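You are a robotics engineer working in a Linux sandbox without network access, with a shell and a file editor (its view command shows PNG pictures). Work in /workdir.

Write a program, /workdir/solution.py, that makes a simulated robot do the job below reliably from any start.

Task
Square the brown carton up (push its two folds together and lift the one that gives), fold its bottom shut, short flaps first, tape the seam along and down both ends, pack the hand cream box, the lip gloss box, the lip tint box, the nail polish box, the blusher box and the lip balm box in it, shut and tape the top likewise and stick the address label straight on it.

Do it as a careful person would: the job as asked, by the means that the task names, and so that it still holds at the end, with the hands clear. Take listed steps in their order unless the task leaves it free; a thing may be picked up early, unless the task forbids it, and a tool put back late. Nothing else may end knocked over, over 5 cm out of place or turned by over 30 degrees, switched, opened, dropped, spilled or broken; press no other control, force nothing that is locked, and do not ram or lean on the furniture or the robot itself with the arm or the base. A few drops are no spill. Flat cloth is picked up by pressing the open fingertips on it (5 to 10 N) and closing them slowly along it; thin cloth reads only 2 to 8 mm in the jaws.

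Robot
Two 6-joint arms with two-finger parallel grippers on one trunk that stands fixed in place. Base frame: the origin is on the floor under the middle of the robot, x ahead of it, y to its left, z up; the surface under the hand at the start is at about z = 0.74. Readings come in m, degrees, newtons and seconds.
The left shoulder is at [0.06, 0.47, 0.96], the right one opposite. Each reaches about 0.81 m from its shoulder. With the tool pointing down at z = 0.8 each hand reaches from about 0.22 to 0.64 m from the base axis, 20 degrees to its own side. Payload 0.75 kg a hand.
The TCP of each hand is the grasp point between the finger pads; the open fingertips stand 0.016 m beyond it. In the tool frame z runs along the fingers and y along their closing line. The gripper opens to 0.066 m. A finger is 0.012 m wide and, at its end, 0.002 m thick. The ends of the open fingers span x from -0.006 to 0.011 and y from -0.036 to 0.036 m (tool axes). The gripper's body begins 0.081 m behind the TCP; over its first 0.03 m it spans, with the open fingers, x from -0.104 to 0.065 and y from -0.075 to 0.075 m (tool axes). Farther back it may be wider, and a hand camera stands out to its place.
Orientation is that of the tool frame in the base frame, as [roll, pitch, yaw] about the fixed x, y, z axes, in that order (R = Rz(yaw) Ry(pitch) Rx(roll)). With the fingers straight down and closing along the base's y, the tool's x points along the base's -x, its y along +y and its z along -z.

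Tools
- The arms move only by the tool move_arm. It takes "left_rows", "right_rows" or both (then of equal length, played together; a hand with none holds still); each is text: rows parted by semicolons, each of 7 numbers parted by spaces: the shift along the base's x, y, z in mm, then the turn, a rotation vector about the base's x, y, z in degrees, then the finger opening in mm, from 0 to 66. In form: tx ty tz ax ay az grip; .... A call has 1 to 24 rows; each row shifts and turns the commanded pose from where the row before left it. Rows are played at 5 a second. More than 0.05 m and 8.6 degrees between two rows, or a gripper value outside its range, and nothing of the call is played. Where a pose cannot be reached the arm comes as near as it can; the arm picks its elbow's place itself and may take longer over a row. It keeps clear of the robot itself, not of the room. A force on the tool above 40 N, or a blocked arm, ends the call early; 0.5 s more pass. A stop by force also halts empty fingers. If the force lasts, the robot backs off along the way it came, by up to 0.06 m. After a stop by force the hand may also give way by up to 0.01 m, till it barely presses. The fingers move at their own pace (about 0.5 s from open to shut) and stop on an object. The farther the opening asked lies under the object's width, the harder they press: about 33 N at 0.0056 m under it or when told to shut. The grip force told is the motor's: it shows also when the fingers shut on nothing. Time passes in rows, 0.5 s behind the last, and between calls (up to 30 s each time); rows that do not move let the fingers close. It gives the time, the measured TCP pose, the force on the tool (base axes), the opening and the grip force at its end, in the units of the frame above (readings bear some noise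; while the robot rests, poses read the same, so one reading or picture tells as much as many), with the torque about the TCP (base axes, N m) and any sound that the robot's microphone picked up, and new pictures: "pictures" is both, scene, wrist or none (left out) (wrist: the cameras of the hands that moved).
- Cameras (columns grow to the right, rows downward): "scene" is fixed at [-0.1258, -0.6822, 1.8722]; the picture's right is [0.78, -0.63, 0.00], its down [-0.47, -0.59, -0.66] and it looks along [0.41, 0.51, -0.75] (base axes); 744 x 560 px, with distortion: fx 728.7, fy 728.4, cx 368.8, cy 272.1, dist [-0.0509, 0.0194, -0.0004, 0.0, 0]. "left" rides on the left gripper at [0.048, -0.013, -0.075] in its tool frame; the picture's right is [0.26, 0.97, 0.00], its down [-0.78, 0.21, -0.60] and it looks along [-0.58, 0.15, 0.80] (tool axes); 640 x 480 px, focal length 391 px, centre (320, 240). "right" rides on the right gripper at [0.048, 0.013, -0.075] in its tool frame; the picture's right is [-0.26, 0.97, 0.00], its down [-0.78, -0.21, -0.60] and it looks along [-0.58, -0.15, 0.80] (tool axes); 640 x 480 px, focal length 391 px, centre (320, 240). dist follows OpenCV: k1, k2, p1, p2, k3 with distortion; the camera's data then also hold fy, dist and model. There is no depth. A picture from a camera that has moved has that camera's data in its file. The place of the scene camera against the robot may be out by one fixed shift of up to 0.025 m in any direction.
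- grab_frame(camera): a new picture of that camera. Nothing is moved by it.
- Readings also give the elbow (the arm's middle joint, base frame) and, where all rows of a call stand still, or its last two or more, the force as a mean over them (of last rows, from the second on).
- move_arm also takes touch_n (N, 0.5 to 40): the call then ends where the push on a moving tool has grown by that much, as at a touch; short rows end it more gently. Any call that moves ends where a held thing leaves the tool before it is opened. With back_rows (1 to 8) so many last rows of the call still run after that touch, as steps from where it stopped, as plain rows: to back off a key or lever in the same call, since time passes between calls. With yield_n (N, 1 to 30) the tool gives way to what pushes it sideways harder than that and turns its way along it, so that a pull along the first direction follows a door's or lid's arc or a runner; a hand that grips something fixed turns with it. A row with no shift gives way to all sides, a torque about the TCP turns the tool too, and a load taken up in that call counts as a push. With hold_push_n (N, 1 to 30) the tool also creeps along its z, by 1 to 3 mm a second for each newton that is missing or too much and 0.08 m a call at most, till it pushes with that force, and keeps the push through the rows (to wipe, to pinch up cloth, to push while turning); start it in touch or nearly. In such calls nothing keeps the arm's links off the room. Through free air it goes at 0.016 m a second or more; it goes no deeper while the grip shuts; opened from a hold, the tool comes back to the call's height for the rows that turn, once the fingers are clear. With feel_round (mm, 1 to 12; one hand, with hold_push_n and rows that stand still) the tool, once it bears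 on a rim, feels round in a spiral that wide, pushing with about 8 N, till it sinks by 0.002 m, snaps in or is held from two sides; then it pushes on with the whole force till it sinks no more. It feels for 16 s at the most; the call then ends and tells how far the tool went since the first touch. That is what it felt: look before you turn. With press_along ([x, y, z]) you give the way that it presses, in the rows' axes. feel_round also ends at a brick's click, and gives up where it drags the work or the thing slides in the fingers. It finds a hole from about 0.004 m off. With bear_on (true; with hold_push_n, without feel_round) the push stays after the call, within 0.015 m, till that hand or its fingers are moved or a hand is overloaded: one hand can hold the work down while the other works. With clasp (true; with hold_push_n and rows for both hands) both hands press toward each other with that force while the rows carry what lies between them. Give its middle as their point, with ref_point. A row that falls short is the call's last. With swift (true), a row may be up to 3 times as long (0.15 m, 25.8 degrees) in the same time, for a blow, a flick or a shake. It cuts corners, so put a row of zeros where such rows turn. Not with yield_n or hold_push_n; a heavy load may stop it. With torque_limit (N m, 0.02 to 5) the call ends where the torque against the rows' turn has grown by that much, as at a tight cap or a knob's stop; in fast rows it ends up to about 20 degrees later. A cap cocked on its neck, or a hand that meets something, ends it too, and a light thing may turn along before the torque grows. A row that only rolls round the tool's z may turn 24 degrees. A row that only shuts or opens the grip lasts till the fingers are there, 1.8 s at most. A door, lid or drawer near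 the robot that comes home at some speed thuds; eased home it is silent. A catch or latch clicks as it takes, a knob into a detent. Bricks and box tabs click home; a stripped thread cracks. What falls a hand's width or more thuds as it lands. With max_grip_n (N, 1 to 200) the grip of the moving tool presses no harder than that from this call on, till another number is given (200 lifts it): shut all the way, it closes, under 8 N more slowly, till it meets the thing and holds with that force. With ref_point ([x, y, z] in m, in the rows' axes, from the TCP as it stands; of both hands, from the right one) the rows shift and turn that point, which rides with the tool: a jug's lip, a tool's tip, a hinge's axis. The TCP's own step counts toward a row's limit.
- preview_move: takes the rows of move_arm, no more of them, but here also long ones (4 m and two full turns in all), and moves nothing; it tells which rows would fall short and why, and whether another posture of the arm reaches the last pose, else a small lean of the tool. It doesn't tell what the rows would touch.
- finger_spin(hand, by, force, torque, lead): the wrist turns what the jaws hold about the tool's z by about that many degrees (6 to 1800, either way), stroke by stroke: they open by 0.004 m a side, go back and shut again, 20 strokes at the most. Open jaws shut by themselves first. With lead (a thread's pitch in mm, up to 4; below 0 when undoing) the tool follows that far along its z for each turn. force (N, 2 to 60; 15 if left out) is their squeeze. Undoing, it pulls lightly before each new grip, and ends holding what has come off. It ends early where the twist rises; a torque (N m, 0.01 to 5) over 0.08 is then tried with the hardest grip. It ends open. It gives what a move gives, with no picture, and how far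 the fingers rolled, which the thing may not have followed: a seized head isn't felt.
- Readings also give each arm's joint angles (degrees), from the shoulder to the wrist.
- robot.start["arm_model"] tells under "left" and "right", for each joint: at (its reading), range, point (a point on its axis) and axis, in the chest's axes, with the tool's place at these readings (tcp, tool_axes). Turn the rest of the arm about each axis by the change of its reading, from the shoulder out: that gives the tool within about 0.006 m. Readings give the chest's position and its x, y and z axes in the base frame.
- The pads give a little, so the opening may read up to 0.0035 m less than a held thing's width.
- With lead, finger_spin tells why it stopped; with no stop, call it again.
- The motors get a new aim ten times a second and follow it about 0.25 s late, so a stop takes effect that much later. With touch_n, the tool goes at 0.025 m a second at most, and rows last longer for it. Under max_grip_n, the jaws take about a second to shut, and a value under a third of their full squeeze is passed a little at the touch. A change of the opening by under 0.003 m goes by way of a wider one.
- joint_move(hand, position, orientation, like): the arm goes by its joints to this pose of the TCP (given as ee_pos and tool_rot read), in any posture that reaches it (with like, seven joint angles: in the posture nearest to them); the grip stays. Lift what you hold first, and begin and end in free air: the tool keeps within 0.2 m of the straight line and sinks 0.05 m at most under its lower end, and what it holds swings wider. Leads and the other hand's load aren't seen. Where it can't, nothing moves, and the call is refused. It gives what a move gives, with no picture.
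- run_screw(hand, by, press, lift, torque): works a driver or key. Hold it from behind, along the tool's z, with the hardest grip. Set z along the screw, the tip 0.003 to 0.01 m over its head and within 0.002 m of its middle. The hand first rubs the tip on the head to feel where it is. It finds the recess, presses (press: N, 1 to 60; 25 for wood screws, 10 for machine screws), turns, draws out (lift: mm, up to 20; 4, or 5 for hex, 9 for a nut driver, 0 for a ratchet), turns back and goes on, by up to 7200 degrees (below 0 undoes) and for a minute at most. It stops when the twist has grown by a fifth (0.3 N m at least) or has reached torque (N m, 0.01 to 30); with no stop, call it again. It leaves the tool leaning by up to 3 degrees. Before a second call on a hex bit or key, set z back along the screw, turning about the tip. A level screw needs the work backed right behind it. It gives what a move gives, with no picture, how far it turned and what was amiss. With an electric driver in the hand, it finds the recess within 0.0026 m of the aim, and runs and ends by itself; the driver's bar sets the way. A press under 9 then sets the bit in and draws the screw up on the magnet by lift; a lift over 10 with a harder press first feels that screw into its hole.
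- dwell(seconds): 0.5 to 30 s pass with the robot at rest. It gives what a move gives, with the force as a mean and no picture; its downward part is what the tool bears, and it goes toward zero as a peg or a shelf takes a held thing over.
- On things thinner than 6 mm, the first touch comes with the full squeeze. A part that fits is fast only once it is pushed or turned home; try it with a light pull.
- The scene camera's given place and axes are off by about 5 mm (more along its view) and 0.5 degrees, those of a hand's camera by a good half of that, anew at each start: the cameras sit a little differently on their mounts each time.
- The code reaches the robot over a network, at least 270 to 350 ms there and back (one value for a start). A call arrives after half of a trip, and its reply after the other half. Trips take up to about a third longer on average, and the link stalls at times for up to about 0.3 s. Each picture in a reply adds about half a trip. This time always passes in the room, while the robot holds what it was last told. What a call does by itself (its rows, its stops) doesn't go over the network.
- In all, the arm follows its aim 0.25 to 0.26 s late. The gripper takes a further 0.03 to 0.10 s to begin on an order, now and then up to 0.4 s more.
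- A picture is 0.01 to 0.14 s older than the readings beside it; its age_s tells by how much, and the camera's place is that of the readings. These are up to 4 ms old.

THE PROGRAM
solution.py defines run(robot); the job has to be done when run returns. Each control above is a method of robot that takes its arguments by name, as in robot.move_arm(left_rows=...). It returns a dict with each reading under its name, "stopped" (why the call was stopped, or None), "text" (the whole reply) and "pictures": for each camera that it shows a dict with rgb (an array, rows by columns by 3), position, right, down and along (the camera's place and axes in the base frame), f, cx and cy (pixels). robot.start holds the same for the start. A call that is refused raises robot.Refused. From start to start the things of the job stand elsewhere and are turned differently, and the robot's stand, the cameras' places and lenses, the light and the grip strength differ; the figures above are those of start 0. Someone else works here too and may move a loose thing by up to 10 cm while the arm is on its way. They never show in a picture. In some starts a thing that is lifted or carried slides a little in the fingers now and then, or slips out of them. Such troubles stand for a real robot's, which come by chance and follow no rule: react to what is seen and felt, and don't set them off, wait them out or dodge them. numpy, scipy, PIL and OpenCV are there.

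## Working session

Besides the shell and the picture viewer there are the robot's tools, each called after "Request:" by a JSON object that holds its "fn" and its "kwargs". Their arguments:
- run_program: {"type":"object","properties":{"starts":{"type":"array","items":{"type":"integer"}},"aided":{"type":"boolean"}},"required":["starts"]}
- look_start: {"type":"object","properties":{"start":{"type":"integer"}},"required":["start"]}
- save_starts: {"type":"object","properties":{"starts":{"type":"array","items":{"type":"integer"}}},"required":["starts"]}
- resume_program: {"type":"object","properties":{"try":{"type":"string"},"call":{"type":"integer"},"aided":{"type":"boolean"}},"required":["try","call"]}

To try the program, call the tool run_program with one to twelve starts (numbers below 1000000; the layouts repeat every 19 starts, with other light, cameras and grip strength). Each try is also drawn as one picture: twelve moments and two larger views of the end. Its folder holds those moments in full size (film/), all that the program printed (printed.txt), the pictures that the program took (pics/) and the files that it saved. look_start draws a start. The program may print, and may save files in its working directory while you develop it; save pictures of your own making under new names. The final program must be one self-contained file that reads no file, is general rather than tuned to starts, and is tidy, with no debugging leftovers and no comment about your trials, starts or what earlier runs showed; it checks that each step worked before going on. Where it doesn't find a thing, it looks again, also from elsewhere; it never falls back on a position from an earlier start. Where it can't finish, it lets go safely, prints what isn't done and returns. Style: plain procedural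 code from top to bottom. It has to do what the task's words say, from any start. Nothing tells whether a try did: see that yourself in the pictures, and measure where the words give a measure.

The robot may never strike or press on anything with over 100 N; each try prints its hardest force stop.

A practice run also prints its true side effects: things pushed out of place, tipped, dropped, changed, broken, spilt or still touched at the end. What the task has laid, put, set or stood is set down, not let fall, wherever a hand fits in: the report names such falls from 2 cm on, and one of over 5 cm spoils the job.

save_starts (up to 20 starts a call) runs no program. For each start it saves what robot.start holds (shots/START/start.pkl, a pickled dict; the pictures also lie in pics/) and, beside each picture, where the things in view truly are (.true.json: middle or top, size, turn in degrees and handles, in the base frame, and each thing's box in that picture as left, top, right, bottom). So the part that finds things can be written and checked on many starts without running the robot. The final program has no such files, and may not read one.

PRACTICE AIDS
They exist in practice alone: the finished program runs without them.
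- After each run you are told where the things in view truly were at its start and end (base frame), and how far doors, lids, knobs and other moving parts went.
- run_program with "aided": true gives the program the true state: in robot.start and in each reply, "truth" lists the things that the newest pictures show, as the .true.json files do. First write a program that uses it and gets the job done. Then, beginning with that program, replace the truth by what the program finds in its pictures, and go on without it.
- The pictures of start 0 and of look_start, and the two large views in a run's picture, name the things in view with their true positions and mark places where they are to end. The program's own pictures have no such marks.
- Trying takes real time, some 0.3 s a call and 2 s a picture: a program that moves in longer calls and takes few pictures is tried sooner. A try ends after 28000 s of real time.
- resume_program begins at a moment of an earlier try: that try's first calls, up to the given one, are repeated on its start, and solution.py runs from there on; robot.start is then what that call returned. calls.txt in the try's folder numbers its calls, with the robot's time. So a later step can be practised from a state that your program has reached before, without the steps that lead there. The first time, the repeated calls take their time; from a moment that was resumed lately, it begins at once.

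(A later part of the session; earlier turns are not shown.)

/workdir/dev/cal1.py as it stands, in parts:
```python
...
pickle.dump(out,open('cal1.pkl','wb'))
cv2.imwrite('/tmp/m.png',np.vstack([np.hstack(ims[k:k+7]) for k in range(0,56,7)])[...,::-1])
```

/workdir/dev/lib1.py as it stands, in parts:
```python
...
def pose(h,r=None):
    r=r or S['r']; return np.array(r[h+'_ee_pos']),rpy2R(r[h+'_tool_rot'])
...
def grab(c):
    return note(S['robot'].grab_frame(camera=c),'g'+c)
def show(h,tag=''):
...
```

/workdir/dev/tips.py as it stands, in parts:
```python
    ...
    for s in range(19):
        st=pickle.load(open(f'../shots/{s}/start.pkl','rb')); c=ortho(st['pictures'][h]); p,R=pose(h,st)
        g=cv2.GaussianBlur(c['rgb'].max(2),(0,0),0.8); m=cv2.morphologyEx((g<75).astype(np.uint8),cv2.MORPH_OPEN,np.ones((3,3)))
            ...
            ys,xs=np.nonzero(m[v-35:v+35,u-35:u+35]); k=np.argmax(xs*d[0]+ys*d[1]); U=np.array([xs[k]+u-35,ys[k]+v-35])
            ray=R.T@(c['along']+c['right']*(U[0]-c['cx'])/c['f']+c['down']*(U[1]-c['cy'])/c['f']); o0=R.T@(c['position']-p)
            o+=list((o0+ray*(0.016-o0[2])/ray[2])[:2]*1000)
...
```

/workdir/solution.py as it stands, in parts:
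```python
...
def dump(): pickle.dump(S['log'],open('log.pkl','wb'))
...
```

```bash
cd /workdir/dev; cat > a_base.py <<'E'
import cv2
import numpy as np
from scipy.ndimage import map_coordinates
from scipy.spatial.transform import Rotation

TABLE = 0.74
HANDS = ("left", "right")
SIDE = {"left": 1.0, "right": -1.0}
EX, EY, EZ = np.eye(3)
rad, deg, norm = np.radians, np.degrees, np.linalg.norm

# What the program knows at the moment: last reply, commands, calibration, things.
S = {}


class Unfinished(Exception):
    """A step did not work out and cannot be made good."""


# ---------------------------------------------------------------- geometry

def vec(*v):
    return np.array(v, float)


def unit(v):
    return np.asarray(v, float) / norm(v)


def wrap(a):
    return (a + np.pi) % (2 * np.pi) - np.pi


def turn(v):
    return Rotation.from_rotvec(v).as_matrix()


def turn_of(R):
    return Rotation.from_matrix(R).as_rotvec()


def rot_y(a):
    c, s = np.cos(a), np.sin(a)
    return np.array([[c, 0, s], [0, 1, 0], [-s, 0, c]])


def rot_z(a):
    c, s = np.cos(a), np.sin(a)
    return np.array([[c, -s, 0], [s, c, 0], [0, 0, 1]])


def heading(a):
    return vec(np.cos(a), np.sin(a), 0)


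def bearing(v):
    return np.arctan2(v[1], v[0])


def tool(z, x=None, y=None):
    """Tool axes with the fingers along z and either x or y as near as may be to the one given."""
    z = unit(z)
    x = unit(np.cross(y, z)) if x is None else unit(x - z * np.dot(x, z))
    return np.column_stack([x, np.cross(z, x), z])


# ---------------------------------------------------------------- arm model

SHOULDER = {h: vec(0.06, 0.47 * SIDE[h], 0.96) for h in HANDS}
JOINT_SIGN = {"left": vec(-1, 1, 1, -1, 1, -1), "right": np.ones(6)}
LIMITS = rad([[-170, 170], [-100, 67], [24, 172], [-168, 168], [-100, 121], [-168, 168]])
UPPER_ARM, FOREARM, HAND = vec(0.0595, 0, 0.3), 0.3, 0.1997
SAG = rad([0, 0.93, 1.45, 2.0, 3.0, 0])
FRICTION = rad([0.12, 0.66, 0.47, 0.22, 0.24, 0.2])
TIP = 0.016


def chain(hand, q):
    """TCP, tool axes, and a point on and the direction of each joint's axis."""
    base = rot_z(q[0])
    upper = base @ rot_y(q[1])
    fore = upper @ rot_y(q[2])
    rolled = fore @ rot_z(q[3])
    R = rolled @ rot_y(q[4]) @ rot_z(q[5])
    elbow = SHOULDER[hand] + upper @ UPPER_ARM
    wrist = elbow + FOREARM * fore[:, 2]
    points = np.array([SHOULDER[hand], SHOULDER[hand], elbow, wrist, wrist, wrist])
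    axes = np.array([EZ, base[:, 1], base[:, 1], fore[:, 2], rolled[:, 1], R[:, 2]])
    return wrist + HAND * R[:, 2], R, points, axes


def fk(hand, q):
    return chain(hand, q)[:2]


def postures(hand, p, R, slack=0.0):
    """All joint angles within the limits that put the tool at p, R."""
    w = p - HAND * R[:, 2] - SHOULDER[hand]
    upper = norm(UPPER_ARM)
    c = (w @ w - upper ** 2 - FOREARM ** 2) / (2 * upper * FOREARM)
    if abs(c) > 1:
        return []
    bend, crook = np.arccos(c), np.arctan2(UPPER_ARM[0], UPPER_ARM[2])
    lift = np.arctan2(norm(w[:2]), w[2]) - crook
    lift -= np.arctan2(FOREARM * np.sin(bend), upper + FOREARM * c)
    M = (rot_z(bearing(w)) @ rot_y(lift + bend + crook)).T @ R
    found = [vec(bearing(w), lift, bend + crook, np.arctan2(s * M[1, 2], s * M[0, 2]),
                 s * np.arccos(np.clip(M[2, 2], -1, 1)), np.arctan2(s * M[2, 1], -s * M[2, 0]))
             for s in (1, -1)]
    return [q for q in found if np.all(q > LIMITS[:, 0] - slack) and np.all(q < LIMITS[:, 1] + slack)]


def ik(hand, p, R, near, slack=0.0):
    return min(postures(hand, p, R, slack), key=lambda q: np.abs(q - near).sum(), default=None)


def sag(hand, q):
    """How far each joint hangs beyond its command under the arm's own weight."""
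    p, R, points, axes = chain(hand, q)
    masses = ((points[2], 1.0, 2), (points[3], 1.0, 3), (p - 0.1 * R[:, 2], 0.8, 6))
    load = np.zeros(6)
    for at, mass, joints in masses:
        load[:joints] -= mass * np.cross(axes, at - points)[:joints, 2]
    return SAG * load


def read_pose(hand, reply):
    R = Rotation.from_euler("xyz", reply[hand + "_tool_rot"], degrees=True).as_matrix()
    return np.array(reply[hand + "_ee_pos"], float), R


def read_joints(hand, reply):
    q = rad(np.delete(reply[hand + "_joint angles"], 2)) * JOINT_SIGN[hand]
    finer = ik(hand, *read_pose(hand, reply), q, slack=1.0)
    return finer if finer is not None and np.abs(finer - q).max() < 0.01 else q


def joints(hand):
    return read_joints(hand, S["reply"]) + S["offset"][hand]


def where(hand):
    """The tool's true pose, by the last reading and the calibration."""
    return fk(hand, joints(hand))


def aim(hand):
    """The pose the tool was last sent to."""
    return fk(hand, S["q"][hand])


def width(hand):
    return S["reply"][hand + "_width"]


# ---------------------------------------------------------------- motion

def call(name, **arguments):
    S["reply"] = getattr(S["robot"], name)(**arguments)
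    return S["reply"]


def command_pose(hand, q):
    """The command that brings the joints to q in spite of offset, sag and friction."""
    drag = np.clip(S["drag"][hand] + (q - S["q"][hand]) / rad(0.25), -1, 1)
    S["drag"][hand], S["q"][hand] = drag, q
    return fk(hand, q - S["offset"][hand] - sag(hand, q) + FRICTION * drag)


def row_text(hand, q, grip):
    (p0, R0), (p1, R1) = S["command"][hand], command_pose(hand, q)
    shift, swing = p1 - p0, turn_of(R1 @ R0.T)
    shift *= min(1, 0.0495 / max(norm(shift), 1e-9))
    swing *= min(1, rad(8.5) / max(norm(swing), 1e-9))
    S["command"][hand], S["grip"][hand] = (p0 + shift, turn(swing) @ R0), grip
    return " ".join("%.3f" % v for v in (*shift * 1000, *deg(swing), grip * 1000))


def take_stop(hands):
    """After a stop the robot's command is the measured pose."""
    for h in hands:
        S["command"][h], S["q"][h], S["drag"][h] = read_pose(h, S["reply"]), joints(h), np.zeros(6)


def play(tracks, pictures=None, **options):
    """Play a list of (joints, opening) for each hand. False if the robot stopped on the way."""
    count = max(len(t) for t in tracks.values())
    for start in range(0, count, 24):
        span = range(start, min(start + 24, count))
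        rows = {h + "_rows": ";".join(row_text(h, *t[min(k, len(t) - 1)]) for k in span)
                for h, t in tracks.items()}
        if pictures and span[-1] == count - 1:
            rows["pictures"] = pictures
        if call("move_arm", **rows, **options)["stopped"]:
            take_stop(tracks)
            return False
    return True


def between(a, b, t):
    return a[0] + (b[0] - a[0]) * t, turn(turn_of(b[1] @ a[1].T) * t) @ a[1]


def rows_needed(a, b, speed):
    angle = deg(norm(turn_of(b[1] @ a[1].T)))
    return int(np.ceil(max(norm(b[0] - a[0]) / (speed * 0.2), angle / min(7.0, speed * 60), 1)))


def track_through(hand, poses, q):
    """Joint angles along the poses without a change of posture, or None."""
    track = []
    for p, R in poses:
        nxt = ik(hand, p, R, q, slack=rad(1))
        if nxt is None or np.abs(nxt - q).max() > 1.2:
            return None
        track.append(nxt)
        q = nxt
    return track


def move(paths, speed=0.1, grip=None, rest=0, **options):
    """Move the hands in step, in straight lines through their lists of poses."""
    last = {h: aim(h) for h in paths}
    poses = {h: [] for h in paths}
    for k in range(max(len(p) for p in paths.values())):
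        goal = {h: p[min(k, len(p) - 1)] for h, p in paths.items()}
        count = max(rows_needed(last[h], goal[h], speed) for h in paths)
        for h in paths:
            poses[h] += [between(last[h], goal[h], (i + 1) / count) for i in range(count)]
        last = goal
    tracks = {}
    for h in paths:
        track = track_through(h, poses[h] + poses[h][-1:] * rest, S["q"][h])
        if track is None:
            raise Unfinished("the %s hand cannot reach %s" % (h, np.round(last[h][0], 2)))
        opening = (grip or {}).get(h, S["grip"][h])
        tracks[h] = [(q, opening) for q in track]
    return play(tracks, **options)


def go(hand, p, R=None, speed=0.1, grip=None, **options):
    goal = (np.asarray(p, float), aim(hand)[1] if R is None else R)
    return move({hand: [goal]}, speed, None if grip is None else {hand: grip}, **options)


def set_grip(hand, opening, rest=2, **options):
    return play({hand: [(S["q"][hand], opening)] * (1 + rest)}, **options)


def joint_line(hand, q0, q1, step=0.04):
    count = max(1, int(np.abs(q1 - q0).max() / rad(14)))
    while True:
        track = [q0 + (q1 - q0) * k / count for k in range(count + 1)]
        poses = [fk(hand, q) for q in track]
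        if all(norm(b[0] - a[0]) < step and norm(turn_of(b[1] @ a[1].T)) < rad(7.3)
               for a, b in zip(poses, poses[1:])):
            return track[1:]
        count += 1 + count // 10


def swing(goals, grip=None, rest=0, **options):
    """Move the hands by their joints, in straight lines through their lists of postures."""
    tracks = {}
    for h, stations in goals.items():
        track = [S["q"][h]]
        for q in stations:
            track += joint_line(h, track[-1], q)
        opening = (grip or {}).get(h, S["grip"][h])
        tracks[h] = [(q, opening) for q in track[1:] + track[-1:] * rest]
    return play(tracks, **options)


def jump(hand, q):
    """Let the robot find its own way to a posture; this also makes its command known."""
    before = {key: S[key][hand] for key in ("q", "drag")}
    p, R = command_pose(hand, q)
    try:
        call("joint_move", hand=hand, position=p.tolist(),
             orientation=Rotation.from_matrix(R).as_euler("xyz", degrees=True).tolist(),
             like=np.insert(deg(q * JOINT_SIGN[hand]), 2, 0).tolist())
    except S["robot"].Refused:
        S["q"][hand], S["drag"][hand] = before["q"], before["drag"]
        return False
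    S["command"][hand] = p, R
    if S["reply"]["stopped"]:
        take_stop([hand])
    return not S["reply"]["stopped"]


def begin(robot):
    S.clear()
    S.update(robot=robot, reply=robot.start, command={}, q={}, drag={},
             grip={h: 0.066 for h in HANDS}, offset={h: np.zeros(6) for h in HANDS},
             mount={c: np.zeros(6) for c in HANDS + ("scene",)})
    take_stop(HANDS)

E
cat > b_vision.py <<'E'

# ---------------------------------------------------------------- cameras

CAMERA_AT = {h: vec(0.0483, -0.0128 * SIDE[h], -0.075) for h in HANDS}
CAMERA_AXES = {h: tool(vec(-0.577, 0.153 * SIDE[h], 0.802), x=vec(0.256 * SIDE[h], 0.967, 0)) for h in HANDS}
FINGER_CORNERS = np.array([[0.008, -0.0337, TIP], [0.008, 0.0337, TIP]])


def shot_of(name, reply):
    """A picture with what is needed to tell later where its camera truly was."""
    picture = reply["pictures"][name]
    u, _, v = np.linalg.svd(np.column_stack([picture[k] for k in ("right", "down", "along")]))
    rgb = np.asarray(picture["rgb"])
    logs = np.log(cv2.GaussianBlur(rgb.astype(np.float32), (0, 0), 0.9) + 2)
    shot = {"name": name, "rgb": rgb, "at": np.array(picture["position"], float), "axes": u @ v,
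            "f": vec(picture["f"], picture.get("fy", picture["f"])), "centre": vec(picture["cx"], picture["cy"]),
            "dist": np.array(picture.get("dist", np.zeros(5)), float), "light": logs.mean(2),
            "red": logs[..., 0] - 1.3 * logs[..., 1] + 0.3 * logs[..., 2], "warm": logs[..., 0] - logs[..., 2],
            "q": {h: read_joints(h, reply) for h in HANDS}, "width": {h: reply[h + "_width"] for h in HANDS}}
    return shot


def snap(name):
    last = S["reply"]
    return shot_of(name, last if name in (last.get("pictures") or {}) else call("grab_frame", camera=name))


def camera(shot, offset=None, mount=None):
    """The true place and axes of a picture's camera, with its lens."""
    name = shot["name"]
    mount = S["mount"][name] if mount is None else mount
    if name == "scene":
        at, axes = shot["at"] + mount[:3], turn(mount[3:]) @ shot["axes"]
    else:
        p0, R0 = fk(name, shot["q"][name])
        p1, R1 = fk(name, shot["q"][name] + (S["offset"][name] if offset is None else offset))
        at = p1 + R1 @ (R0.T @ (shot["at"] - p0) + mount[:3])
        axes = R1 @ turn(mount[3:]) @ R0.T @ shot["axes"]
    return {"at": at, "axes": axes, "f": shot["f"], "centre": shot["centre"], "dist": shot["dist"]}


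def project(cam, points):
    d = (np.asarray(points) - cam["at"]) @ cam["axes"]
    xy = d[..., :2] / np.maximum(d[..., 2:], 1e-3)
    r2 = np.minimum((xy ** 2).sum(-1, keepdims=True), 1.5)
    return cam["centre"] + cam["f"] * xy * (1 + cam["dist"][0] * r2 + cam["dist"][1] * r2 ** 2)


def on_level(cam, pixels, z):
    """Where the rays through these pixels meet the level plane at height z."""
    xy = (np.asarray(pixels, float) - cam["centre"]) / cam["f"]
    xy = xy / (1 + cam["dist"][0] * (xy ** 2).sum(-1, keepdims=True))
    rays = np.concatenate([xy, np.ones_like(xy[..., :1])], -1) @ cam["axes"].T
    return cam["at"] + rays * (z - cam["at"][2]) / rays[..., 2:]


def sample(image, pixels, outside=np.nan):
    return map_coordinates(image, [pixels[..., 1], pixels[..., 0]], order=1, cval=outside, output=np.float32)


def view_pose(hand, eye, target, roll=0.0):
    """Tool pose that has the camera at eye and the target in the clear part of its picture."""
    along = unit(target - eye)
    outward = heading(bearing(eye - SHOULDER[hand]) + roll)
    R = tool(along, y=outward + 0.5 * EZ) @ turn(-0.13 * EX) @ CAMERA_AXES[hand].T
    return eye - R @ CAMERA_AT[hand], R


def dark_mask(shot):
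    """Pixels that show the robot, the floor or other large dark and colourless things."""
    if "dark" not in shot:
        level = np.percentile(shot["light"], 85)
        dark = (shot["light"] < level - 1.5) | ((shot["light"] < level - 0.75) & (shot["warm"] < 0.33))
        size = 5 if shot["name"] == "scene" else 11
        dark = cv2.morphologyEx(dark.astype(np.uint8), cv2.MORPH_OPEN, np.ones((size, size)))
        shot["dark"] = cv2.dilate(dark, np.ones((5, 5))).astype(np.float32)
    return shot["dark"]


def least_squares(residuals, x, sigma, x0=None, steps=4):
    """Gauss-Newton with a Cauchy loss on the residuals and a normal prior around x0."""
    x0 = x.copy() if x0 is None else x0
    free = np.nonzero(sigma > 0)[0]
    for _ in range(steps):
        r = residuals(x)
        J = np.column_stack([(residuals(x + np.eye(len(x))[k] * 1e-5) - r) / 1e-5 for k in free])
        w = 1 / (1 + r ** 2)
        H = J.T @ (J * w[:, None]) + np.diag(sigma[free] ** -2.0)
        x = x.copy()
        x[free] -= np.linalg.solve(H, J.T @ (w * r) + (x - x0)[free] / sigma[free] ** 2)
    return x


# ---------------------------------------------------------------- the carton as twelve boards

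LONG, SHORT, DEEP, FLAP, BOARD = 0.2, 0.14, 0.096, 0.072, 0.003
FLAT = rad(2.4)


def boards(p, R, shear, flaps):
    """Centres, axes and half sizes of the four walls, the bottom flaps and the top flaps.

    p is the middle of the inner face of the front wall. In R, x runs along that wall to the
    fold that gives, y from bottom to top and z into the carton. Each four go front, right,
    back, left; a flap's angle is 0 in line with its wall and 90 degrees when shut."""
    up = vec(np.cos(shear), 0, np.sin(shear))
    corner = [-LONG / 2 * EX, LONG / 2 * EX, LONG / 2 * EX + SHORT * up, -LONG / 2 * EX + SHORT * up]
    centres, axes, halves = np.zeros((12, 3)), np.zeros((12, 3, 3)), np.zeros((12, 3))
    for k, along in enumerate((EX, up, -EX, -up)):
        inward = vec(-along[2], 0, along[0])
        length, hinge = ((LONG, DEEP / 2), (SHORT, DEEP / 2 - 0.0035))[k % 2]
        centres[k] = corner[k] + along * length / 2 - inward * BOARD / 2
        axes[k], halves[k] = (along, EY, inward), (length / 2, DEEP / 2, BOARD / 2)
        for n, end in ((k + 4, -EY), (k + 8, EY)):
            c, s = np.cos(flaps[n - 4]), np.sin(flaps[n - 4])
            out = end * c + inward * s
            centres[n] = centres[k] + end * hinge + out * FLAP / 2
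            axes[n], halves[n] = (along, out, inward * c - end * s), (length / 2 - BOARD, FLAP / 2, BOARD / 2)
    return p + centres @ R.T, axes @ R.T, halves


def flat_carton(x, y, yaw):
    return boards(vec(x, y, TABLE + BOARD), rot_z(yaw), FLAT, np.zeros(8))


def first_hit(boxes, eye, points):
    """How far along the way from eye to each point (1 is the point) a box is first met."""
    centres, axes, halves = boxes
    start = np.einsum("bij,bj->bi", axes, eye - centres)[:, None]
    way = (points - eye) @ axes.transpose(0, 2, 1) + 1e-12
    a, b = (-halves[:, None] - start) / way, (halves[:, None] - start) / way
    enter, leave = np.minimum(a, b).max(2), np.maximum(a, b).min(2)
    return np.where((enter < leave) & (leave > 0), enter, np.inf).min(0)


def edge_samples(halves, spacing):
    """Points on the edges of boxes, in each box's own axes: box, point, direction."""
    rows = []
    for k, half in enumerate(halves):
        for i in range(3):
            count = int(2 * half[i] / spacing)
            for a in (-1, 1):
                for b in (-1, 1):
                    for t in (np.arange(count) + 0.5) / max(count, 1) * 2 - 1:
                        rows.append([k, *np.roll([t, a, b], i) * half, i])
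    rows = np.array(rows)
    return rows[:, 0].astype(int), rows[:, 1:4], rows[:, 4].astype(int)


def on_boxes(boxes, index, local):
    return boxes[0][index] + np.einsum("ni,nij->nj", local, boxes[1][index])


def outline(boxes, cam, spacing=0.009):
    """Edge points that lie on the boxes' outline in a picture, with the outward normals there."""
    index, local, axis = edge_samples(boxes[2], spacing)
    points = on_boxes(boxes, index, local)
    out = np.cross(points - cam["at"], boxes[1][index, axis])
    out /= norm(out, axis=1)[:, None] + 1e-12
    free = [np.isinf(first_hit(boxes, cam["at"], points + out * d)) for d in (2e-4, -2e-4)]
    out[free[1]] *= -1
    keep = (free[0] ^ free[1]) & np.isinf(first_hit(boxes, cam["at"], points + out * 0.004))
    keep &= (points - cam["at"]) @ cam["axes"][:, 2] > 0.03
    return index[keep], local[keep], points[keep], boxes[1][index, axis][keep], out[keep]


def profiles(images, cam, points, along, out, reach):
    """Pixels of edge points, unit normals there, and each image sampled along those normals."""
    pixels = project(cam, points)
    t = project(cam, points + along * 1e-4) - pixels
    t /= norm(t, axis=1)[:, None] + 1e-12
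    n = t[:, ::-1] * (1, -1)
    n *= np.where(((project(cam, points + out * 1e-4) - pixels) * n).sum(1) < 0, -1, 1)[:, None]
    steps = np.arange(-reach - 3, reach + 4)
    grid = (pixels[:, None, None] + n[:, None, None] * steps[None, :, None, None]
            + t[:, None, None] * np.array([-3, -1, 1, 3])[None, None, :, None])
    return pixels, n, [sample(image, grid).mean(2) for image in images]


def peaks(score):
    """Sub-pixel place (from the middle) and height of the highest value in each row."""
    score = np.nan_to_num(score)
    rows, k = np.arange(len(score)), np.clip(score.argmax(1), 1, score.shape[1] - 2)
    a, b, c = score[rows, k - 1], score[rows, k], score[rows, k + 1]
    return k + np.clip((a - c) / np.minimum(2 * (a - 2 * b + c), -1e-9), -0.5, 0.5) - score.shape[1] // 2, b


def fall(values):
    """How much the values drop across each place of their rows, three places in from the ends."""
    return (values[:, 1:-5] + values[:, 2:-4] - values[:, 4:-2] - values[:, 5:-1]) / 2


def flat_matches(shot, cam, boxes, reach):
    """Points of the flat carton's outline and slits, and the lines in the picture they lie on."""
    index, local, points, along, out = outline(boxes, cam)
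    own = np.nanmedian(sample(shot["red"], project(cam, on_boxes(boxes, index, local * 0.5))))
    red = np.clip(shot["red"], own - 0.05, own + 0.015)
    pixels, n, (red, dark) = profiles((red, dark_mask(shot)), cam, points, along, out, reach)
    shift, height = peaks(fall(red) * (dark[:, :-6] + dark[:, 6:] == 0))
    good = height > 0.009
    slit_index = np.repeat([6, 10], 10)
    slit_local = np.tile(np.linspace([0.1, -0.028, 0], [0.1, 0.028, 0], 10), (2, 1))
    axes = boxes[1][slit_index]
    slit_pixels, m, (light,) = profiles((shot["light"],), cam, on_boxes(boxes, slit_index, slit_local),
                                        axes[:, 1], axes[:, 0], reach + 2)
    slit_shift, depth = peaks(np.minimum(light[:, :-10], light[:, 10:]) - light[:, 5:-5])
    deep = depth > 0.12
    normals = np.vstack([n[good], m[deep]])
    found = np.vstack([(pixels + n * shift[:, None])[good], (slit_pixels + m * slit_shift[:, None])[deep]])
    return (np.concatenate([index[good], slit_index[deep]]), np.vstack([local[good], slit_local[deep]]),
            normals, (found * normals).sum(1))


def misfit(cam, boxes, match):
    index, local, normals, offsets = match
    return (project(cam, on_boxes(boxes, index, local)) * normals).sum(1) - offsets


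# ---------------------------------------------------------------- finding the flat carton, calibrating

def table_map(shot, cam, z, cell=0.004):
    """Grid of points over the table, and their pixels in a picture."""
    x, y = np.meshgrid(np.arange(0.08, 0.84, cell), np.arange(-0.5, 0.56, cell), indexing="ij")
    points = np.stack([x, y, np.full_like(x, z)], -1)
    pixels = project(cam, points)
    pixels[(points - cam["at"]) @ cam["axes"][:, 2] < 0.03] = -9
    return points, pixels


def search_flat(shot, cam, near=None):
    """Best place (x, y, yaw) of the flat carton in one picture, and how well it fits."""
    points, pixels = table_map(shot, cam, TABLE + 0.009)
    red, warm, light = (sample(shot[k], pixels) for k in ("red", "warm", "light"))
    seen = sample(dark_mask(shot), pixels, 1.0) == 0
    brown = seen & (np.nan_to_num(warm) > 0.6 * np.nanmedian(warm[seen]))
    level = np.median(red[brown])
    red = np.where(seen, np.clip(red, level - 0.06, level + 0.06), np.nan)
    steps = [np.nan_to_num(np.clip(np.roll(red, -1, k) - np.roll(red, 1, k), -0.03, 0.03)) / 0.03 for k in (0, 1)]
    inner = cv2.erode(brown.astype(np.uint8), np.ones((3, 3))) > 0
    groove = cv2.morphologyEx(np.nan_to_num(light), cv2.MORPH_BLACKHAT, np.ones((5, 5))) * inner
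    layers = [cv2.GaussianBlur(v.astype(np.float32), (0, 0), 1.2)
              for v in (*steps, np.clip(groove / 0.3, 0, 1), seen & ~brown)]
    u, v = np.meshgrid(*[np.arange(-56, 57) * 0.004] * 2, indexing="ij")
    best = (-np.inf, None)
    for yaw in rad(np.arange(0, 360, 3)) if near is None else near[2] + rad(np.arange(-9, 10, 1.5)):
        a, b = u * np.cos(yaw) + v * np.sin(yaw), v * np.cos(yaw) - u * np.sin(yaw)
        inside = np.clip(np.minimum(0.168 - abs(a), 0.119 - abs(b)) / 0.004 + 0.5, 0, 1)
        slit = np.clip(1 - abs(a + 0.03) / 0.004, 0, 1) * (abs(b) > 0.048) * (abs(b) < 0.116)
        kernels = (*np.gradient(inside), 2 * slit, -0.1 * inside)
        score = sum(cv2.filter2D(m, -1, k.astype(np.float32), borderType=cv2.BORDER_CONSTANT)
                    for m, k in zip(layers, kernels))
        if near is not None:
            score -= 999 * (norm(points - vec(*near[:2], TABLE) - 0.07 * heading(near[2]), axis=-1) > 0.06)
        k = np.unravel_index(score.argmax(), score.shape)
        if score[k] > best[0]:
            best = (score[k], vec(*(points[k] - 0.07 * heading(yaw))[:2], wrap(yaw)))
    return best[1], best[0]


def match_flat_alone(shot, near):
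    """Match the flat carton in one picture whose camera may be a few degrees off."""
    cam = camera(shot)
    boxes = flat_carton(*search_flat(shot, cam, near)[0])
    x, middle = np.zeros(6), boxes[0].mean(0)

    def shifted(x):
        return dict(cam, at=middle + turn(x[3:]) @ (cam["at"] - middle) + x[:3], axes=turn(x[3:]) @ cam["axes"])

    for reach in (12, 8, 5, 3):
        match = flat_matches(shot, shifted(x), boxes, reach)
        x = least_squares(lambda x: misfit(shifted(x), boxes, match) / (reach / 4), x,
                          vec(0.006, 0.006, 0.006, 0.03, 0.03, 0.03), np.zeros(6), 2)
    return match


def finger_corners(hand, shots):
    """Pixels of the two open fingertips' upper corners; the fingers are dark in all pictures."""
    light = np.max([s["light"] for s in shots], 0)
    cam, (p, R) = camera(shots[0]), fk(hand, shots[0]["q"][hand] + S["offset"][hand])
    corners = []
    for guess, side in zip(project(cam, p + FINGER_CORNERS @ R.T).astype(int), (1, -1)):
        patch = np.exp(light[guess[1] - 40:guess[1] + 40, guess[0] - 40:guess[0] + 40])
        rows, columns = np.nonzero(patch < np.mean(np.percentile(patch, [5, 60])))
        k = np.argmax(columns * side * (1.0 if side == SIDE[hand] else 0.3) - rows)
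        corners.append(guess - 40 + (columns[k], rows[k]))
    return np.array(corners, float)


def calibrate(shots, place):
    """Joint offsets, camera mounts and the flat carton's place, from several pictures of it."""
    matches = [match_flat_alone(s, place) for s in shots]
    own = {h: [s for s in shots if s["name"] == h] for h in HANDS}
    corners = {h: finger_corners(h, own[h]) for h in HANDS}
    arm = [*rad([1.3, 0.4, 0.4, 2.8, 1.5, 2.8]), *[0.003] * 3, *[0.005] * 3]
    sigma = vec(*arm, *arm, *[0.015] * 3, *[0.009] * 3, 1, 1, 1)
    x0 = vec(*np.zeros(30), *place)

    def parts(x):
        return {"left": (x[:6], x[6:12]), "right": (x[12:18], x[18:24]), "scene": (None, x[24:30])}

    def residuals(x, scale):
        boxes, part = flat_carton(*x[30:]), parts(x)
        r = [misfit(camera(s, *part[s["name"]]), boxes, m) / scale for s, m in zip(shots, matches)]
        for h in HANDS:
            p, R = fk(h, own[h][0]["q"][h] + part[h][0])
            seen = project(camera(own[h][0], *part[h]), p + FINGER_CORNERS @ R.T)
            r.append(np.tile((seen - corners[h]).ravel() / (2 * scale), 12))
        return np.concatenate(r)

    x = x0
    for scale in (20, 8, 3):
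        x = least_squares(lambda x: residuals(x, scale), x, sigma, x0, 2)
    for reach in (5, 3):
        matches = [flat_matches(s, camera(s, *parts(x)[s["name"]]), flat_carton(*x[30:]), reach) for s in shots]
        x = least_squares(lambda x: residuals(x, 1.5), x, sigma, x0, 2)
    fits = [np.sum(abs(misfit(camera(s, *parts(x)[s["name"]]), flat_carton(*x[30:]), m)) < 1.5)
            for s, m in zip(shots, matches)]
    return parts(x), x[30:], fits

E
cat > off.py <<'E'
import pickle,json,time,sys,glob
for f in ('a_base.py','b_vision.py'): exec(open('/workdir/dev/'+f).read())
np.set_printoptions(precision=4,suppress=True,linewidth=200)
class Fake:
    def __init__(s,st): s.start=st
def start(s):
    st=pickle.load(open(f'/workdir/shots/{s}/start.pkl','rb')); begin(Fake(st)); return st
def draw_boxes(shot,boxes,cam=None,col=(0,255,0),im=None):
    cam=cam or camera(shot); im=shot['rgb'].copy() if im is None else im
    i,l,a=edge_samples(boxes[2],0.004); P=on_boxes(boxes,i,l); k=(first_hit(boxes,cam['at'],P)>0.995)&((P-cam['at'])@cam['axes'][:,2]>0.02)
    for u in project(cam,P[k]):
        x,y=int(round(u[0])),int(round(u[1]))
        if 0<=x<im.shape[1] and 0<=y<im.shape[0]: im[y,x]=col
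    return im
def sheet(ims,cols=3,size=(640,480),out='/tmp/m.png'):
    ims=[cv2.resize(i,size,interpolation=cv2.INTER_AREA) for i in ims]
    while len(ims)%cols: ims.append(ims[0]*0)
    cv2.imwrite(out,np.vstack([np.hstack(ims[k:k+cols]) for k in range(0,len(ims),cols)])[...,::-1])
E
cat > t1.py <<'E'
from off import *
for run in ('005_start11','005_start2'):
    start(int(run.split('start')[1]))
    L=pickle.load(open(f'../runs/{run}/log.pkl','rb'))
    shots=[shot_of(h,l['r']) for l in L for h in l['r']['pictures']]
    t=time.time(); pl,sc=search_flat(shots[0],camera(shots[0])); print(pl,deg(pl[2]),sc,time.time()-t)
    for sel in (range(29),[0,1,2,3,4,5,15,16,17,18,19],[0,7,8,9,10,11,22,23,24,25,26]):
        t=time.time(); parts,p,fits=calibrate([shots[k] for k in sel],pl)
        print(p,deg(p[2]),np.array(fits),time.time()-t)
        for k,(o,m) in parts.items(): print('  ',k,None if o is None else deg(o).round(2),(m[:3]*1000).round(1),deg(m[3:]).round(2))
E
python3 t1.py
```

```text
[ 0.4597  0.1139 -1.6232] -93.00000000000001 135.76608 1.963068962097168
[ 0.4718  0.1089 -1.5877] -90.96954948125433 [141 166 109  86 125  89 104 106  64  83 131  75 120  65  97 100 108 100 111  69  82 126 137  88  90  58  83 102  96] 15.54216194152832
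   left [-1.04  0.42 -0.48  4.25 -0.45 -2.02] [ 1.3 -2.3 -0.2] [ 0.06 -0.19 -0.19]
   right [-0.22  0.1  -0.39  1.81 -2.34 -1.07] [ 1.5  0.  -1.6] [0.05 0.27 0.11]
   scene None [12.4 17.3 -9. ] [-0.79 -0.57  0.33]
[ 0.4734  0.1087 -1.5895] -91.07124167642309 [141 167 115  86 119 100 105 109 112 122  75] 7.125872611999512
   left [-0.91  0.27 -0.3   4.21 -0.66 -1.61] [ 0.5 -2.3  0.3] [-0.07 -0.08 -0.28]
   right [-0.34  0.08 -0.35  1.77 -2.43 -1.03] [ 1.5 -0.5 -2.6] [-0.07  0.36  0.09]
   scene None [13.1 17.3 -9.1] [-0.79 -0.57  0.24]
[ 0.4726  0.1074 -1.5862] -90.88404497773578 [141 109  50  85 131  72 141  93  92  47  88] 6.336994886398315
   left [-1.2   0.35 -0.45  4.36 -0.68 -2.31] [ 0.8 -1.9  0.5] [ 0.15 -0.18 -0.11]
   right [-0.32  0.32 -0.75  1.82 -2.09 -1.33] [ 2.4  0.3 -1.1] [0.11 0.12 0.08]
   scene None [13.5 15.8 -9. ] [-0.8  -0.59  0.39]
[ 0.4317  0.0179 -1.6232] -93.00000000000001 119.84287 2.4013335704803467
[ 0.42    0.0391 -1.6511] -94.60278800351318 [128 141 106  93  66 116 108  93  55 100 108  91 108 102 109 125  77  94 109 115 120  95  69 138 106  88  41  83 105] 16.67772650718689
   left [-0.3   0.15 -0.08  0.03 -0.8  -1.07] [-1.  0. -0.] [-0.33  0.07 -0.15]
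   right [-1.9  -0.5   0.57  3.63  1.31 -3.5 ] [-0.1  2.1 -3.7] [-0.06  0.04  0.15]
   scene None [ -4.7   8.  -18.9] [ 0.23 -0.47 -0.57]
[ 0.4198  0.0409 -1.649 ] -94.48348772040404 [128 156 117  96  86 111 124  93  96 108 122] 6.586401462554932
   left [-0.16  0.14 -0.06  0.04 -0.62 -0.96] [-0.9 -0.1 -0.8] [-0.41  0.08 -0.15]
   right [-1.85 -0.7   0.76  3.62  1.11 -3.52] [-0.1  1.8 -3.6] [-0.14  0.14  0.13]
   scene None [ -5.6   8.8 -18.9] [ 0.22 -0.46 -0.47]
[ 0.4211  0.038  -1.6567] -94.9213060209807 [128  92  64 105 104  83  73 130 135  89  44] 6.4153032302856445
   left [-0.44  0.26 -0.29  0.21 -0.8  -1.03] [-1.4 -0.1  1. ] [-0.45  0.06 -0.13]
   right [-2.07 -0.25  0.4   3.71  1.38 -3.49] [-0.9  1.  -4.9] [-0.28  0.15  0.15]
   scene None [ -1.7   9.4 -18.7] [ 0.25 -0.48 -0.83]
```

```bash
cd /workdir/dev; cat > t2.py <<'E'
from off import *
ims=[]
for s in range(19):
    st=start(s); sh=shot_of('scene',st); cam=camera(sh)
    x,y=np.meshgrid(np.arange(0.85,0.1,-0.003),np.arange(0.66,-0.69,-0.003),indexing='ij')
    U=project(cam,np.stack([x,y,x*0+0.745],-1)).astype(np.float32)
    im=cv2.remap(sh['rgb'],U[...,0],U[...,1],cv2.INTER_LINEAR)
    for gx in np.arange(0.2,0.81,0.1): im[int(round((0.85-gx)/0.003)),::3]=(0,255,255) if abs(gx-0.5)>0.01 else (255,0,0)
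    for gy in np.arange(-0.6,0.61,0.1): im[::3,int(round((0.66-gy)/0.003))]=(0,255,255) if abs(gy)>0.01 else (255,0,0)
    cv2.putText(im,str(s),(5,20),0,0.7,(255,255,0),2); ims.append(im)
sheet(ims,4,(450,250))
E
python3 t2.py
```

```text
(no output)
```

View /tmp/m.png

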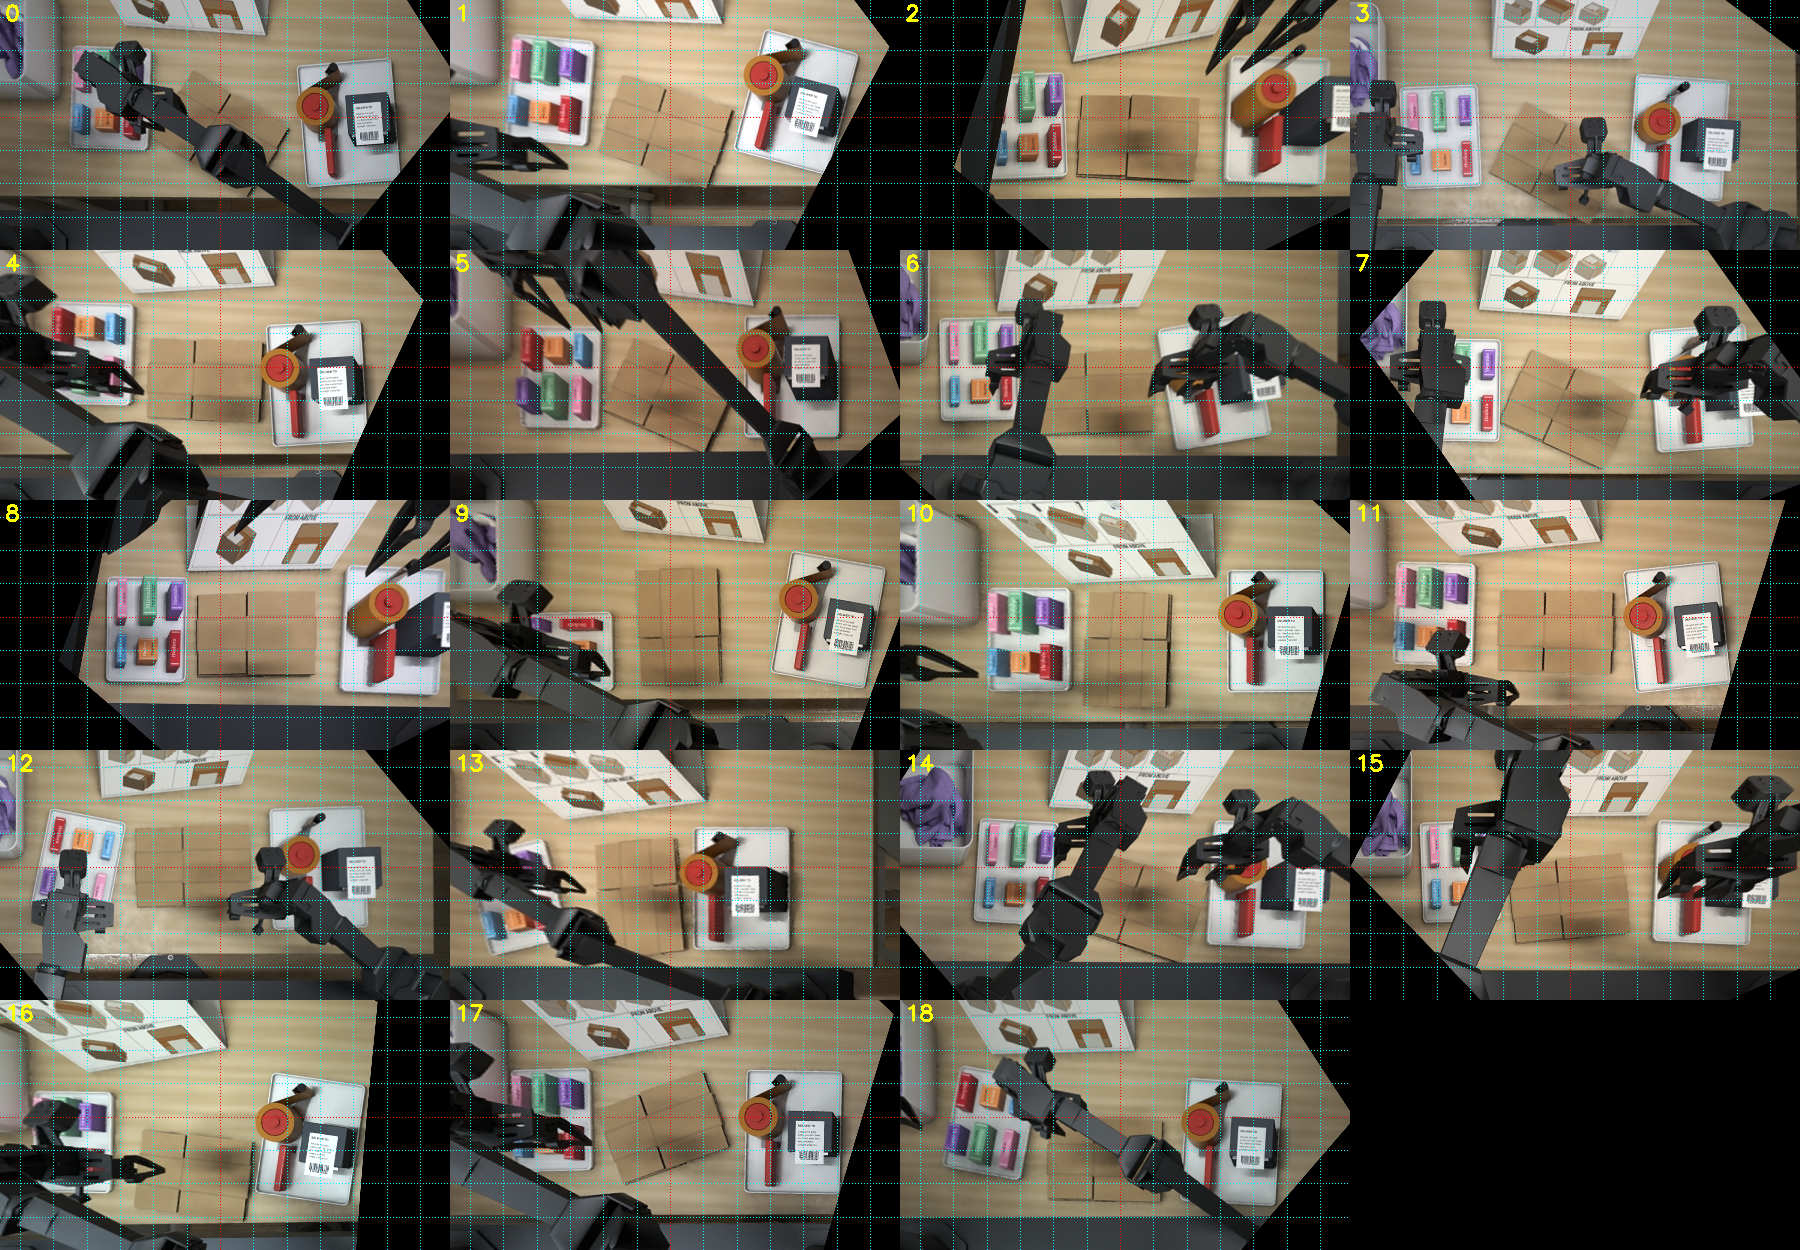

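```bash
cd /workdir/dev; cat > c_survey.py <<'E'

# ---------------------------------------------------------------- first look

DOWN = tool(-EZ, x=-EX)


def hand_points(p, R):
    """A few points on the outside of the gripper and its cameras."""
    local = [(0, 0.036, TIP), (0, -0.036, TIP), (0.065, 0, -0.08), (-0.104, 0, -0.085), (-0.1, 0, -0.125),
             (0.025, 0.075, -0.08), (0.025, -0.075, -0.08), (-0.025, 0.075, -0.08), (-0.025, -0.075, -0.08)]
    return p + np.array(local) @ R.T


def parked(hand):
    return ik(hand, vec(0.30, 0.50 * SIDE[hand], 1.06), DOWN, rad([0, -15, 114, 0, 81, 0]))


def clear_above(hand, q0, q1, floor):
    """Whether the gripper keeps above a height, and off the card, on a way by the joints."""
    points = np.vstack([hand_points(*fk(hand, q0 + (q1 - q0) * t)) for t in np.linspace(0, 1, 12)])
    return points[:, 2].min() > floor and np.all(points[:, 0] < 0.60 + 0.4 * np.minimum(points[:, 2] - TABLE, 0.3))


def view_posture(hand, eye, target, roll, near, floor=0.87):
    """A posture that looks at the target from eye, or from a place nearer to the shoulder."""
    for back in np.arange(0, 0.21, 0.03):
        place = eye - back * heading(bearing(eye - SHOULDER[hand]))
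        for share in (1, 0.6, 0.2):
            q = ik(hand, *view_pose(hand, place, target, roll * share), near)
            if q is not None and q[4] > 0.3 and abs(q[3]) < 1.5 and q[2] > 0.65 and clear_above(hand, q, q, floor):
                return q
    return None


def survey():
    """Find the flat carton and calibrate both arms and all cameras on it."""
    for h in HANDS:
        if not jump(h, parked(h)):
            raise Unfinished("the %s arm does not move" % h)
    scene = snap("scene")
    place, _ = search_flat(scene, camera(scene))
    middle = vec(*place[:2], TABLE) + 0.07 * heading(place[2])
    shots = [scene]
    for h, other in (HANDS, HANDS[::-1]):
        s = SIDE[h]
        views = (((-0.04, 0.22 * s, 0.29), 0), ((0.02, 0.12 * s, 0.28), -70 * s), ((-0.08, 0.10 * s, 0.27), 20 * s),
                 ((-0.16, 0.02 * s, 0.28), 90 * s), ((-0.19, 0.12 * s, 0.25), 0))
        for shift, roll in views:
            q = view_posture(h, middle + shift, middle, rad(roll), S["q"][h])
            if q is not None and clear_above(h, S["q"][h], q, 0.85):
                swing({h: [q]}, rest=2, pictures="wrist")
                shots.append(snap(h))
        swing({h: [parked(h)]})
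    parts, place, fits = calibrate(shots, place)
    for name, (offset, mount) in parts.items():
        S["mount"][name] = mount
        if name in HANDS:
            S["offset"][name] = offset
            S["q"][name] = S["q"][name] + offset
    S["flat"] = place
    print("carton at", place, deg(place[2]), fits)

E
cat > y_dev.py <<'E'

# ================= dev harness
import pickle, json, os, time, glob, traceback
np.set_printoptions(precision=4, suppress=True, linewidth=220)
LOG=[]; N=[0]
_call=call
def call(name, **a):
    r=_call(name, **a); N[0]+=1
    LOG.append(dict(n=N[0],name=name,args=a,r={k:v for k,v in r.items() if k!='pictures'},pics={c:{k:v for k,v in p.items() if k!='rgb'} for c,p in (r.get('pictures') or {}).items()},
        q=dict(S['q']),command=dict(S['command']),drag=dict(S['drag']),offset=dict(S['offset']),mount=dict(S['mount'])))
    for c,p in (r.get('pictures') or {}).items(): cv2.imwrite('p%03d_%s.png'%(N[0],c),np.ascontiguousarray(p['rgb'][...,::-1]))
    odd=[l for l in r['text'].split('\n') if not l.startswith(('left_','right_','time_s','chest','taken','stops so far','left joints','right joints','pictures')) and l.strip()]
    if odd: say('[%d]'%N[0],' | '.join(odd)[:260])
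    return r
OUT=[]
def say(*a):
    with open('out.txt','a') as f: f.write(' '.join(str(v) for v in a)+'\n')
print=say
def ckpt(name):
    st={k:v for k,v in S.items() if k not in('robot','reply')}
    pickle.dump((N[0],st),open('ck_%s.pkl'%name,'wb')); say('CKPT',name,'call',N[0],'t',S['reply']['time_s'])
def load(robot,path):
    n,st=pickle.load(open(path,'rb')); S.clear(); S.update(st); S['robot']=robot; S['reply']=robot.start; N[0]=n
def T(name):
    for t in S['reply'].get('truth') or []:
        if t['name']==name: return t
def tr(tag=''):
    o=[]
    for t in S['reply'].get('truth') or []:
        n=t['name']
        if n=='brown carton': o.insert(0,'carton %s yaw %s tilt %s'%(t['centre'],t['yaw'],t['tilt']))
        elif 'now' in t: o.append(''.join(w[0] if w not in('back','bottom') else w[:2] for w in n.split()[2:])+'=%.0f'%t['now'])
    say('   T',tag,'#%d'%N[0],' '.join(o[:1]+sorted(o[1:])))
def sh(h,tag=''):
    p,R=where(h); a=aim(h)
    say(tag,'#%d'%N[0],h[0],'t',S['reply']['time_s'],'p',p.round(3),'err',((p-a[0])*1000).round(1),deg(turn_of(R@a[1].T)).round(1),'F',S['reply'][h+'_ft_force'],S['reply'][h+'_torque'],'w',width(h))
def pics(*cs):
    for c in cs: call('grab_frame',camera=c)
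def run(robot):
    try:
        if robot.start['time_s']==0: begin(robot)
        else:
            best=None
            for f in sorted(glob.glob('/workdir/runs/%s/ck_%s.pkl'%RESUME)): best=f
            load(robot,best); say('resumed',best)
        main()
    except Exception: say(traceback.format_exc())
    finally:
        try: ckpt('end')
        finally: pickle.dump(LOG,open('log.pkl','wb'))
E
cat > mk.sh <<'E'
#!/bin/bash
cd /workdir/dev; cat [a-m]_*.py y_dev.py $1 > ../solution.py; python3 -c "import ast;ast.parse(open('/workdir/solution.py').read())"
E
chmod +x mk.sh
cat > x1.py <<'E'
def tip_pose(point,R,local=(0.002,0,TIP)):
    return point-R@np.array(local),R
def main():
    survey(); ckpt('cal')
    for h in HANDS: say(h,deg(S['offset'][h]).round(2),S['mount'][h].round(4))
    x,y,yaw=S['flat']; o=vec(x,y,TABLE); X=heading(yaw); Y=heading(yaw+np.pi/2)
    t=rad(25)
    RL=tool(X*np.sin(t)-EZ*np.cos(t),x=-X); RR=tool(-X*np.sin(t)-EZ*np.cos(t),x=X)
    def L(a,z): return tip_pose(o+X*a+EZ*z,RL,(-0.004,0,TIP))
    def Rr(a,z): return tip_pose(o+X*a+EZ*z,RR,(-0.004,0,TIP))
    qs={'left':[ik('left',*L(-0.12,0.12),parked('left'))],'right':[ik('right',*Rr(0.258,0.12),parked('right'))]}
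    say({h:deg(q[0]).round() for h,q in qs.items()})
    swing(qs)
    move({'left':[L(-0.12,0.02)],'right':[Rr(0.258,0.02)]},0.1)
    move({'left':[L(-0.115,0.003)],'right':[Rr(0.255,0.003)]},0.03,pictures='both'); sh('left');sh('right');tr()
    ckpt('down')
    move({'left':[L(-0.098,0.003)],'right':[Rr(0.228,0.003)]},0.03); sh('left');sh('right');tr()
    def arc(a): a=rad(a); return Rr(0.1-0.008+0.135*np.cos(a)+0.004*np.sin(a),0.003+0.135*np.sin(a)-0.004*np.cos(a))
    move({'right':[arc(a) for a in (8,15)]},0.03,pictures='both'); sh('left');sh('right');tr()
    move({'right':[arc(a) for a in (25,35)]},0.04); sh('left');sh('right');tr()
    move({'right':[arc(a) for a in (45,55)]},0.04,pictures='both'); sh('left');sh('right');tr()
    ckpt('half')
    p,R=aim('left'); go('left',p-0.02*X+0.08*EZ,pictures='both'); sh('right'); tr('left off')
    p,R=aim('right'); go('right',p+0.06*X,pictures='both'); tr('right off')
E
./mk.sh x1.py
```

```text
(no output)
```

Request:
{"fn": "run_program", "kwargs": {"starts": [11], "aided": true}}

```text
start 11: the program crashed; ended at 5 s after 3 calls; force stops 0; side effects: none; picture: runs/006_start11/film.png
truly, at the start (base frame, m): brown carton middle [0.466, 0.104, 0.742], turned -91.0 degrees; hand cream box middle [0.587, 0.385, 0.762], turned -92.0 degrees; brown carton inside top [0.424, 0.105, 0.813], turned -91.0 degrees; lip gloss box middle [0.589, 0.46, 0.758], turned -92.0 degrees; lip tint box middle [0.445, 0.313, 0.759], turned -92.0 degrees; nail polish box middle [0.585, 0.31, 0.762], turned -92.0 degrees; blusher box middle [0.447, 0.388, 0.757], turned -92.0 degrees; lip balm box middle [0.449, 0.463, 0.758], turned -92.0 degrees; address label middle [0.441, -0.398, 0.82], turned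 -84.0 degrees; brown carton back bottom flap middle [0.379, -0.034, 0.751], turned to 0.0 degrees (shut 90.0, open 0.0); brown carton front bottom flap middle [0.382, 0.106, 0.742], turned to 0.0 degrees (shut 90.0, open 0.0); brown carton right bottom flap middle [0.382, -0.064, 0.744], turned to -0.0 degrees (shut 90.0, open 0.0); brown carton left bottom flap middle [0.387, 0.136, 0.748], turned to 0.0 degrees (shut 90.0, open 0.0); brown carton back wall middle [0.463, -0.036, 0.751], turned to 178.0 degrees (shut 90.0, open 0.0); brown carton right wall middle [0.462, -0.067, 0.744], turned to 2.0 degrees (shut 90.0, open 0.0); brown carton left wall middle [0.467, 0.134, 0.748], turned to 2.0 degrees (shut 90.0, open 0.0)
truly, at the end (base frame, m): brown carton middle [0.466, 0.104, 0.742], turned -91.0 degrees; hand cream box middle [0.587, 0.385, 0.762], turned -92.0 degrees; brown carton inside top [0.424, 0.105, 0.813], turned -91.0 degrees; lip gloss box middle [0.589, 0.46, 0.758], turned -92.0 degrees; lip tint box middle [0.445, 0.313, 0.759], turned -92.0 degrees; nail polish box middle [0.585, 0.31, 0.762], turned -92.0 degrees; blusher box middle [0.447, 0.388, 0.757], turned -92.0 degrees; lip balm box middle [0.449, 0.463, 0.758], turned -92.0 degrees; address label middle [0.441, -0.398, 0.82], turned -84.0 degrees; label feeder middle [0.466, -0.396, 0.782], turned -84.0 degrees; white goods tray middle [0.517, 0.386, 0.746], turned -92.0 degrees; white tool tray middle [0.478, -0.324, 0.746], turned -84.0 degrees; red tape gun middle [0.462, -0.255, 0.774], turned 6.0 degrees
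truly, parts that move: brown carton back bottom flap turns from 90 (shut) to 0 (open) degrees: 0 at the start, 0 to 0 on the way, 0 at the end; brown carton front bottom flap turns from 90 (shut) to 0 (open) degrees: 0 at the start, 0 to 0 on the way, 0 at the end; brown carton right bottom flap turns from 90 (shut) to 0 (open) degrees: -0 at the start, -0 to -0 on the way, -0 at the end; brown carton left bottom flap turns from 90 (shut) to 0 (open) degrees: 0 at the start, 0 to 0 on the way, 0 at the end; brown carton back wall turns from 90 (shut) to 0 (open) degrees: 178 at the start, 178 to 178 on the way, 178 at the end; brown carton right wall turns from 90 (shut) to 0 (open) degrees: 2 at the start, 2 to 2 on the way, 2 at the end; brown carton left wall turns from 90 (shut) to 0 (open) degrees: 2 at the start, 2 to 2 on the way, 2 at the end
Traceback (most recent call last):
  File "solution.py", line 726, in run
    try: ckpt('end')
         ~~~~^^^^^^^
  File "solution.py", line 698, in ckpt
    pickle.dump((N[0],st),open('ck_%s.pkl'%name,'wb')); say('CKPT',name,'call',N[0],'t',S['reply']['time_s'])
                                                                                        ~~~~~~~~~~^^^^^^^^^^
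KeyError: 'time_s'
```

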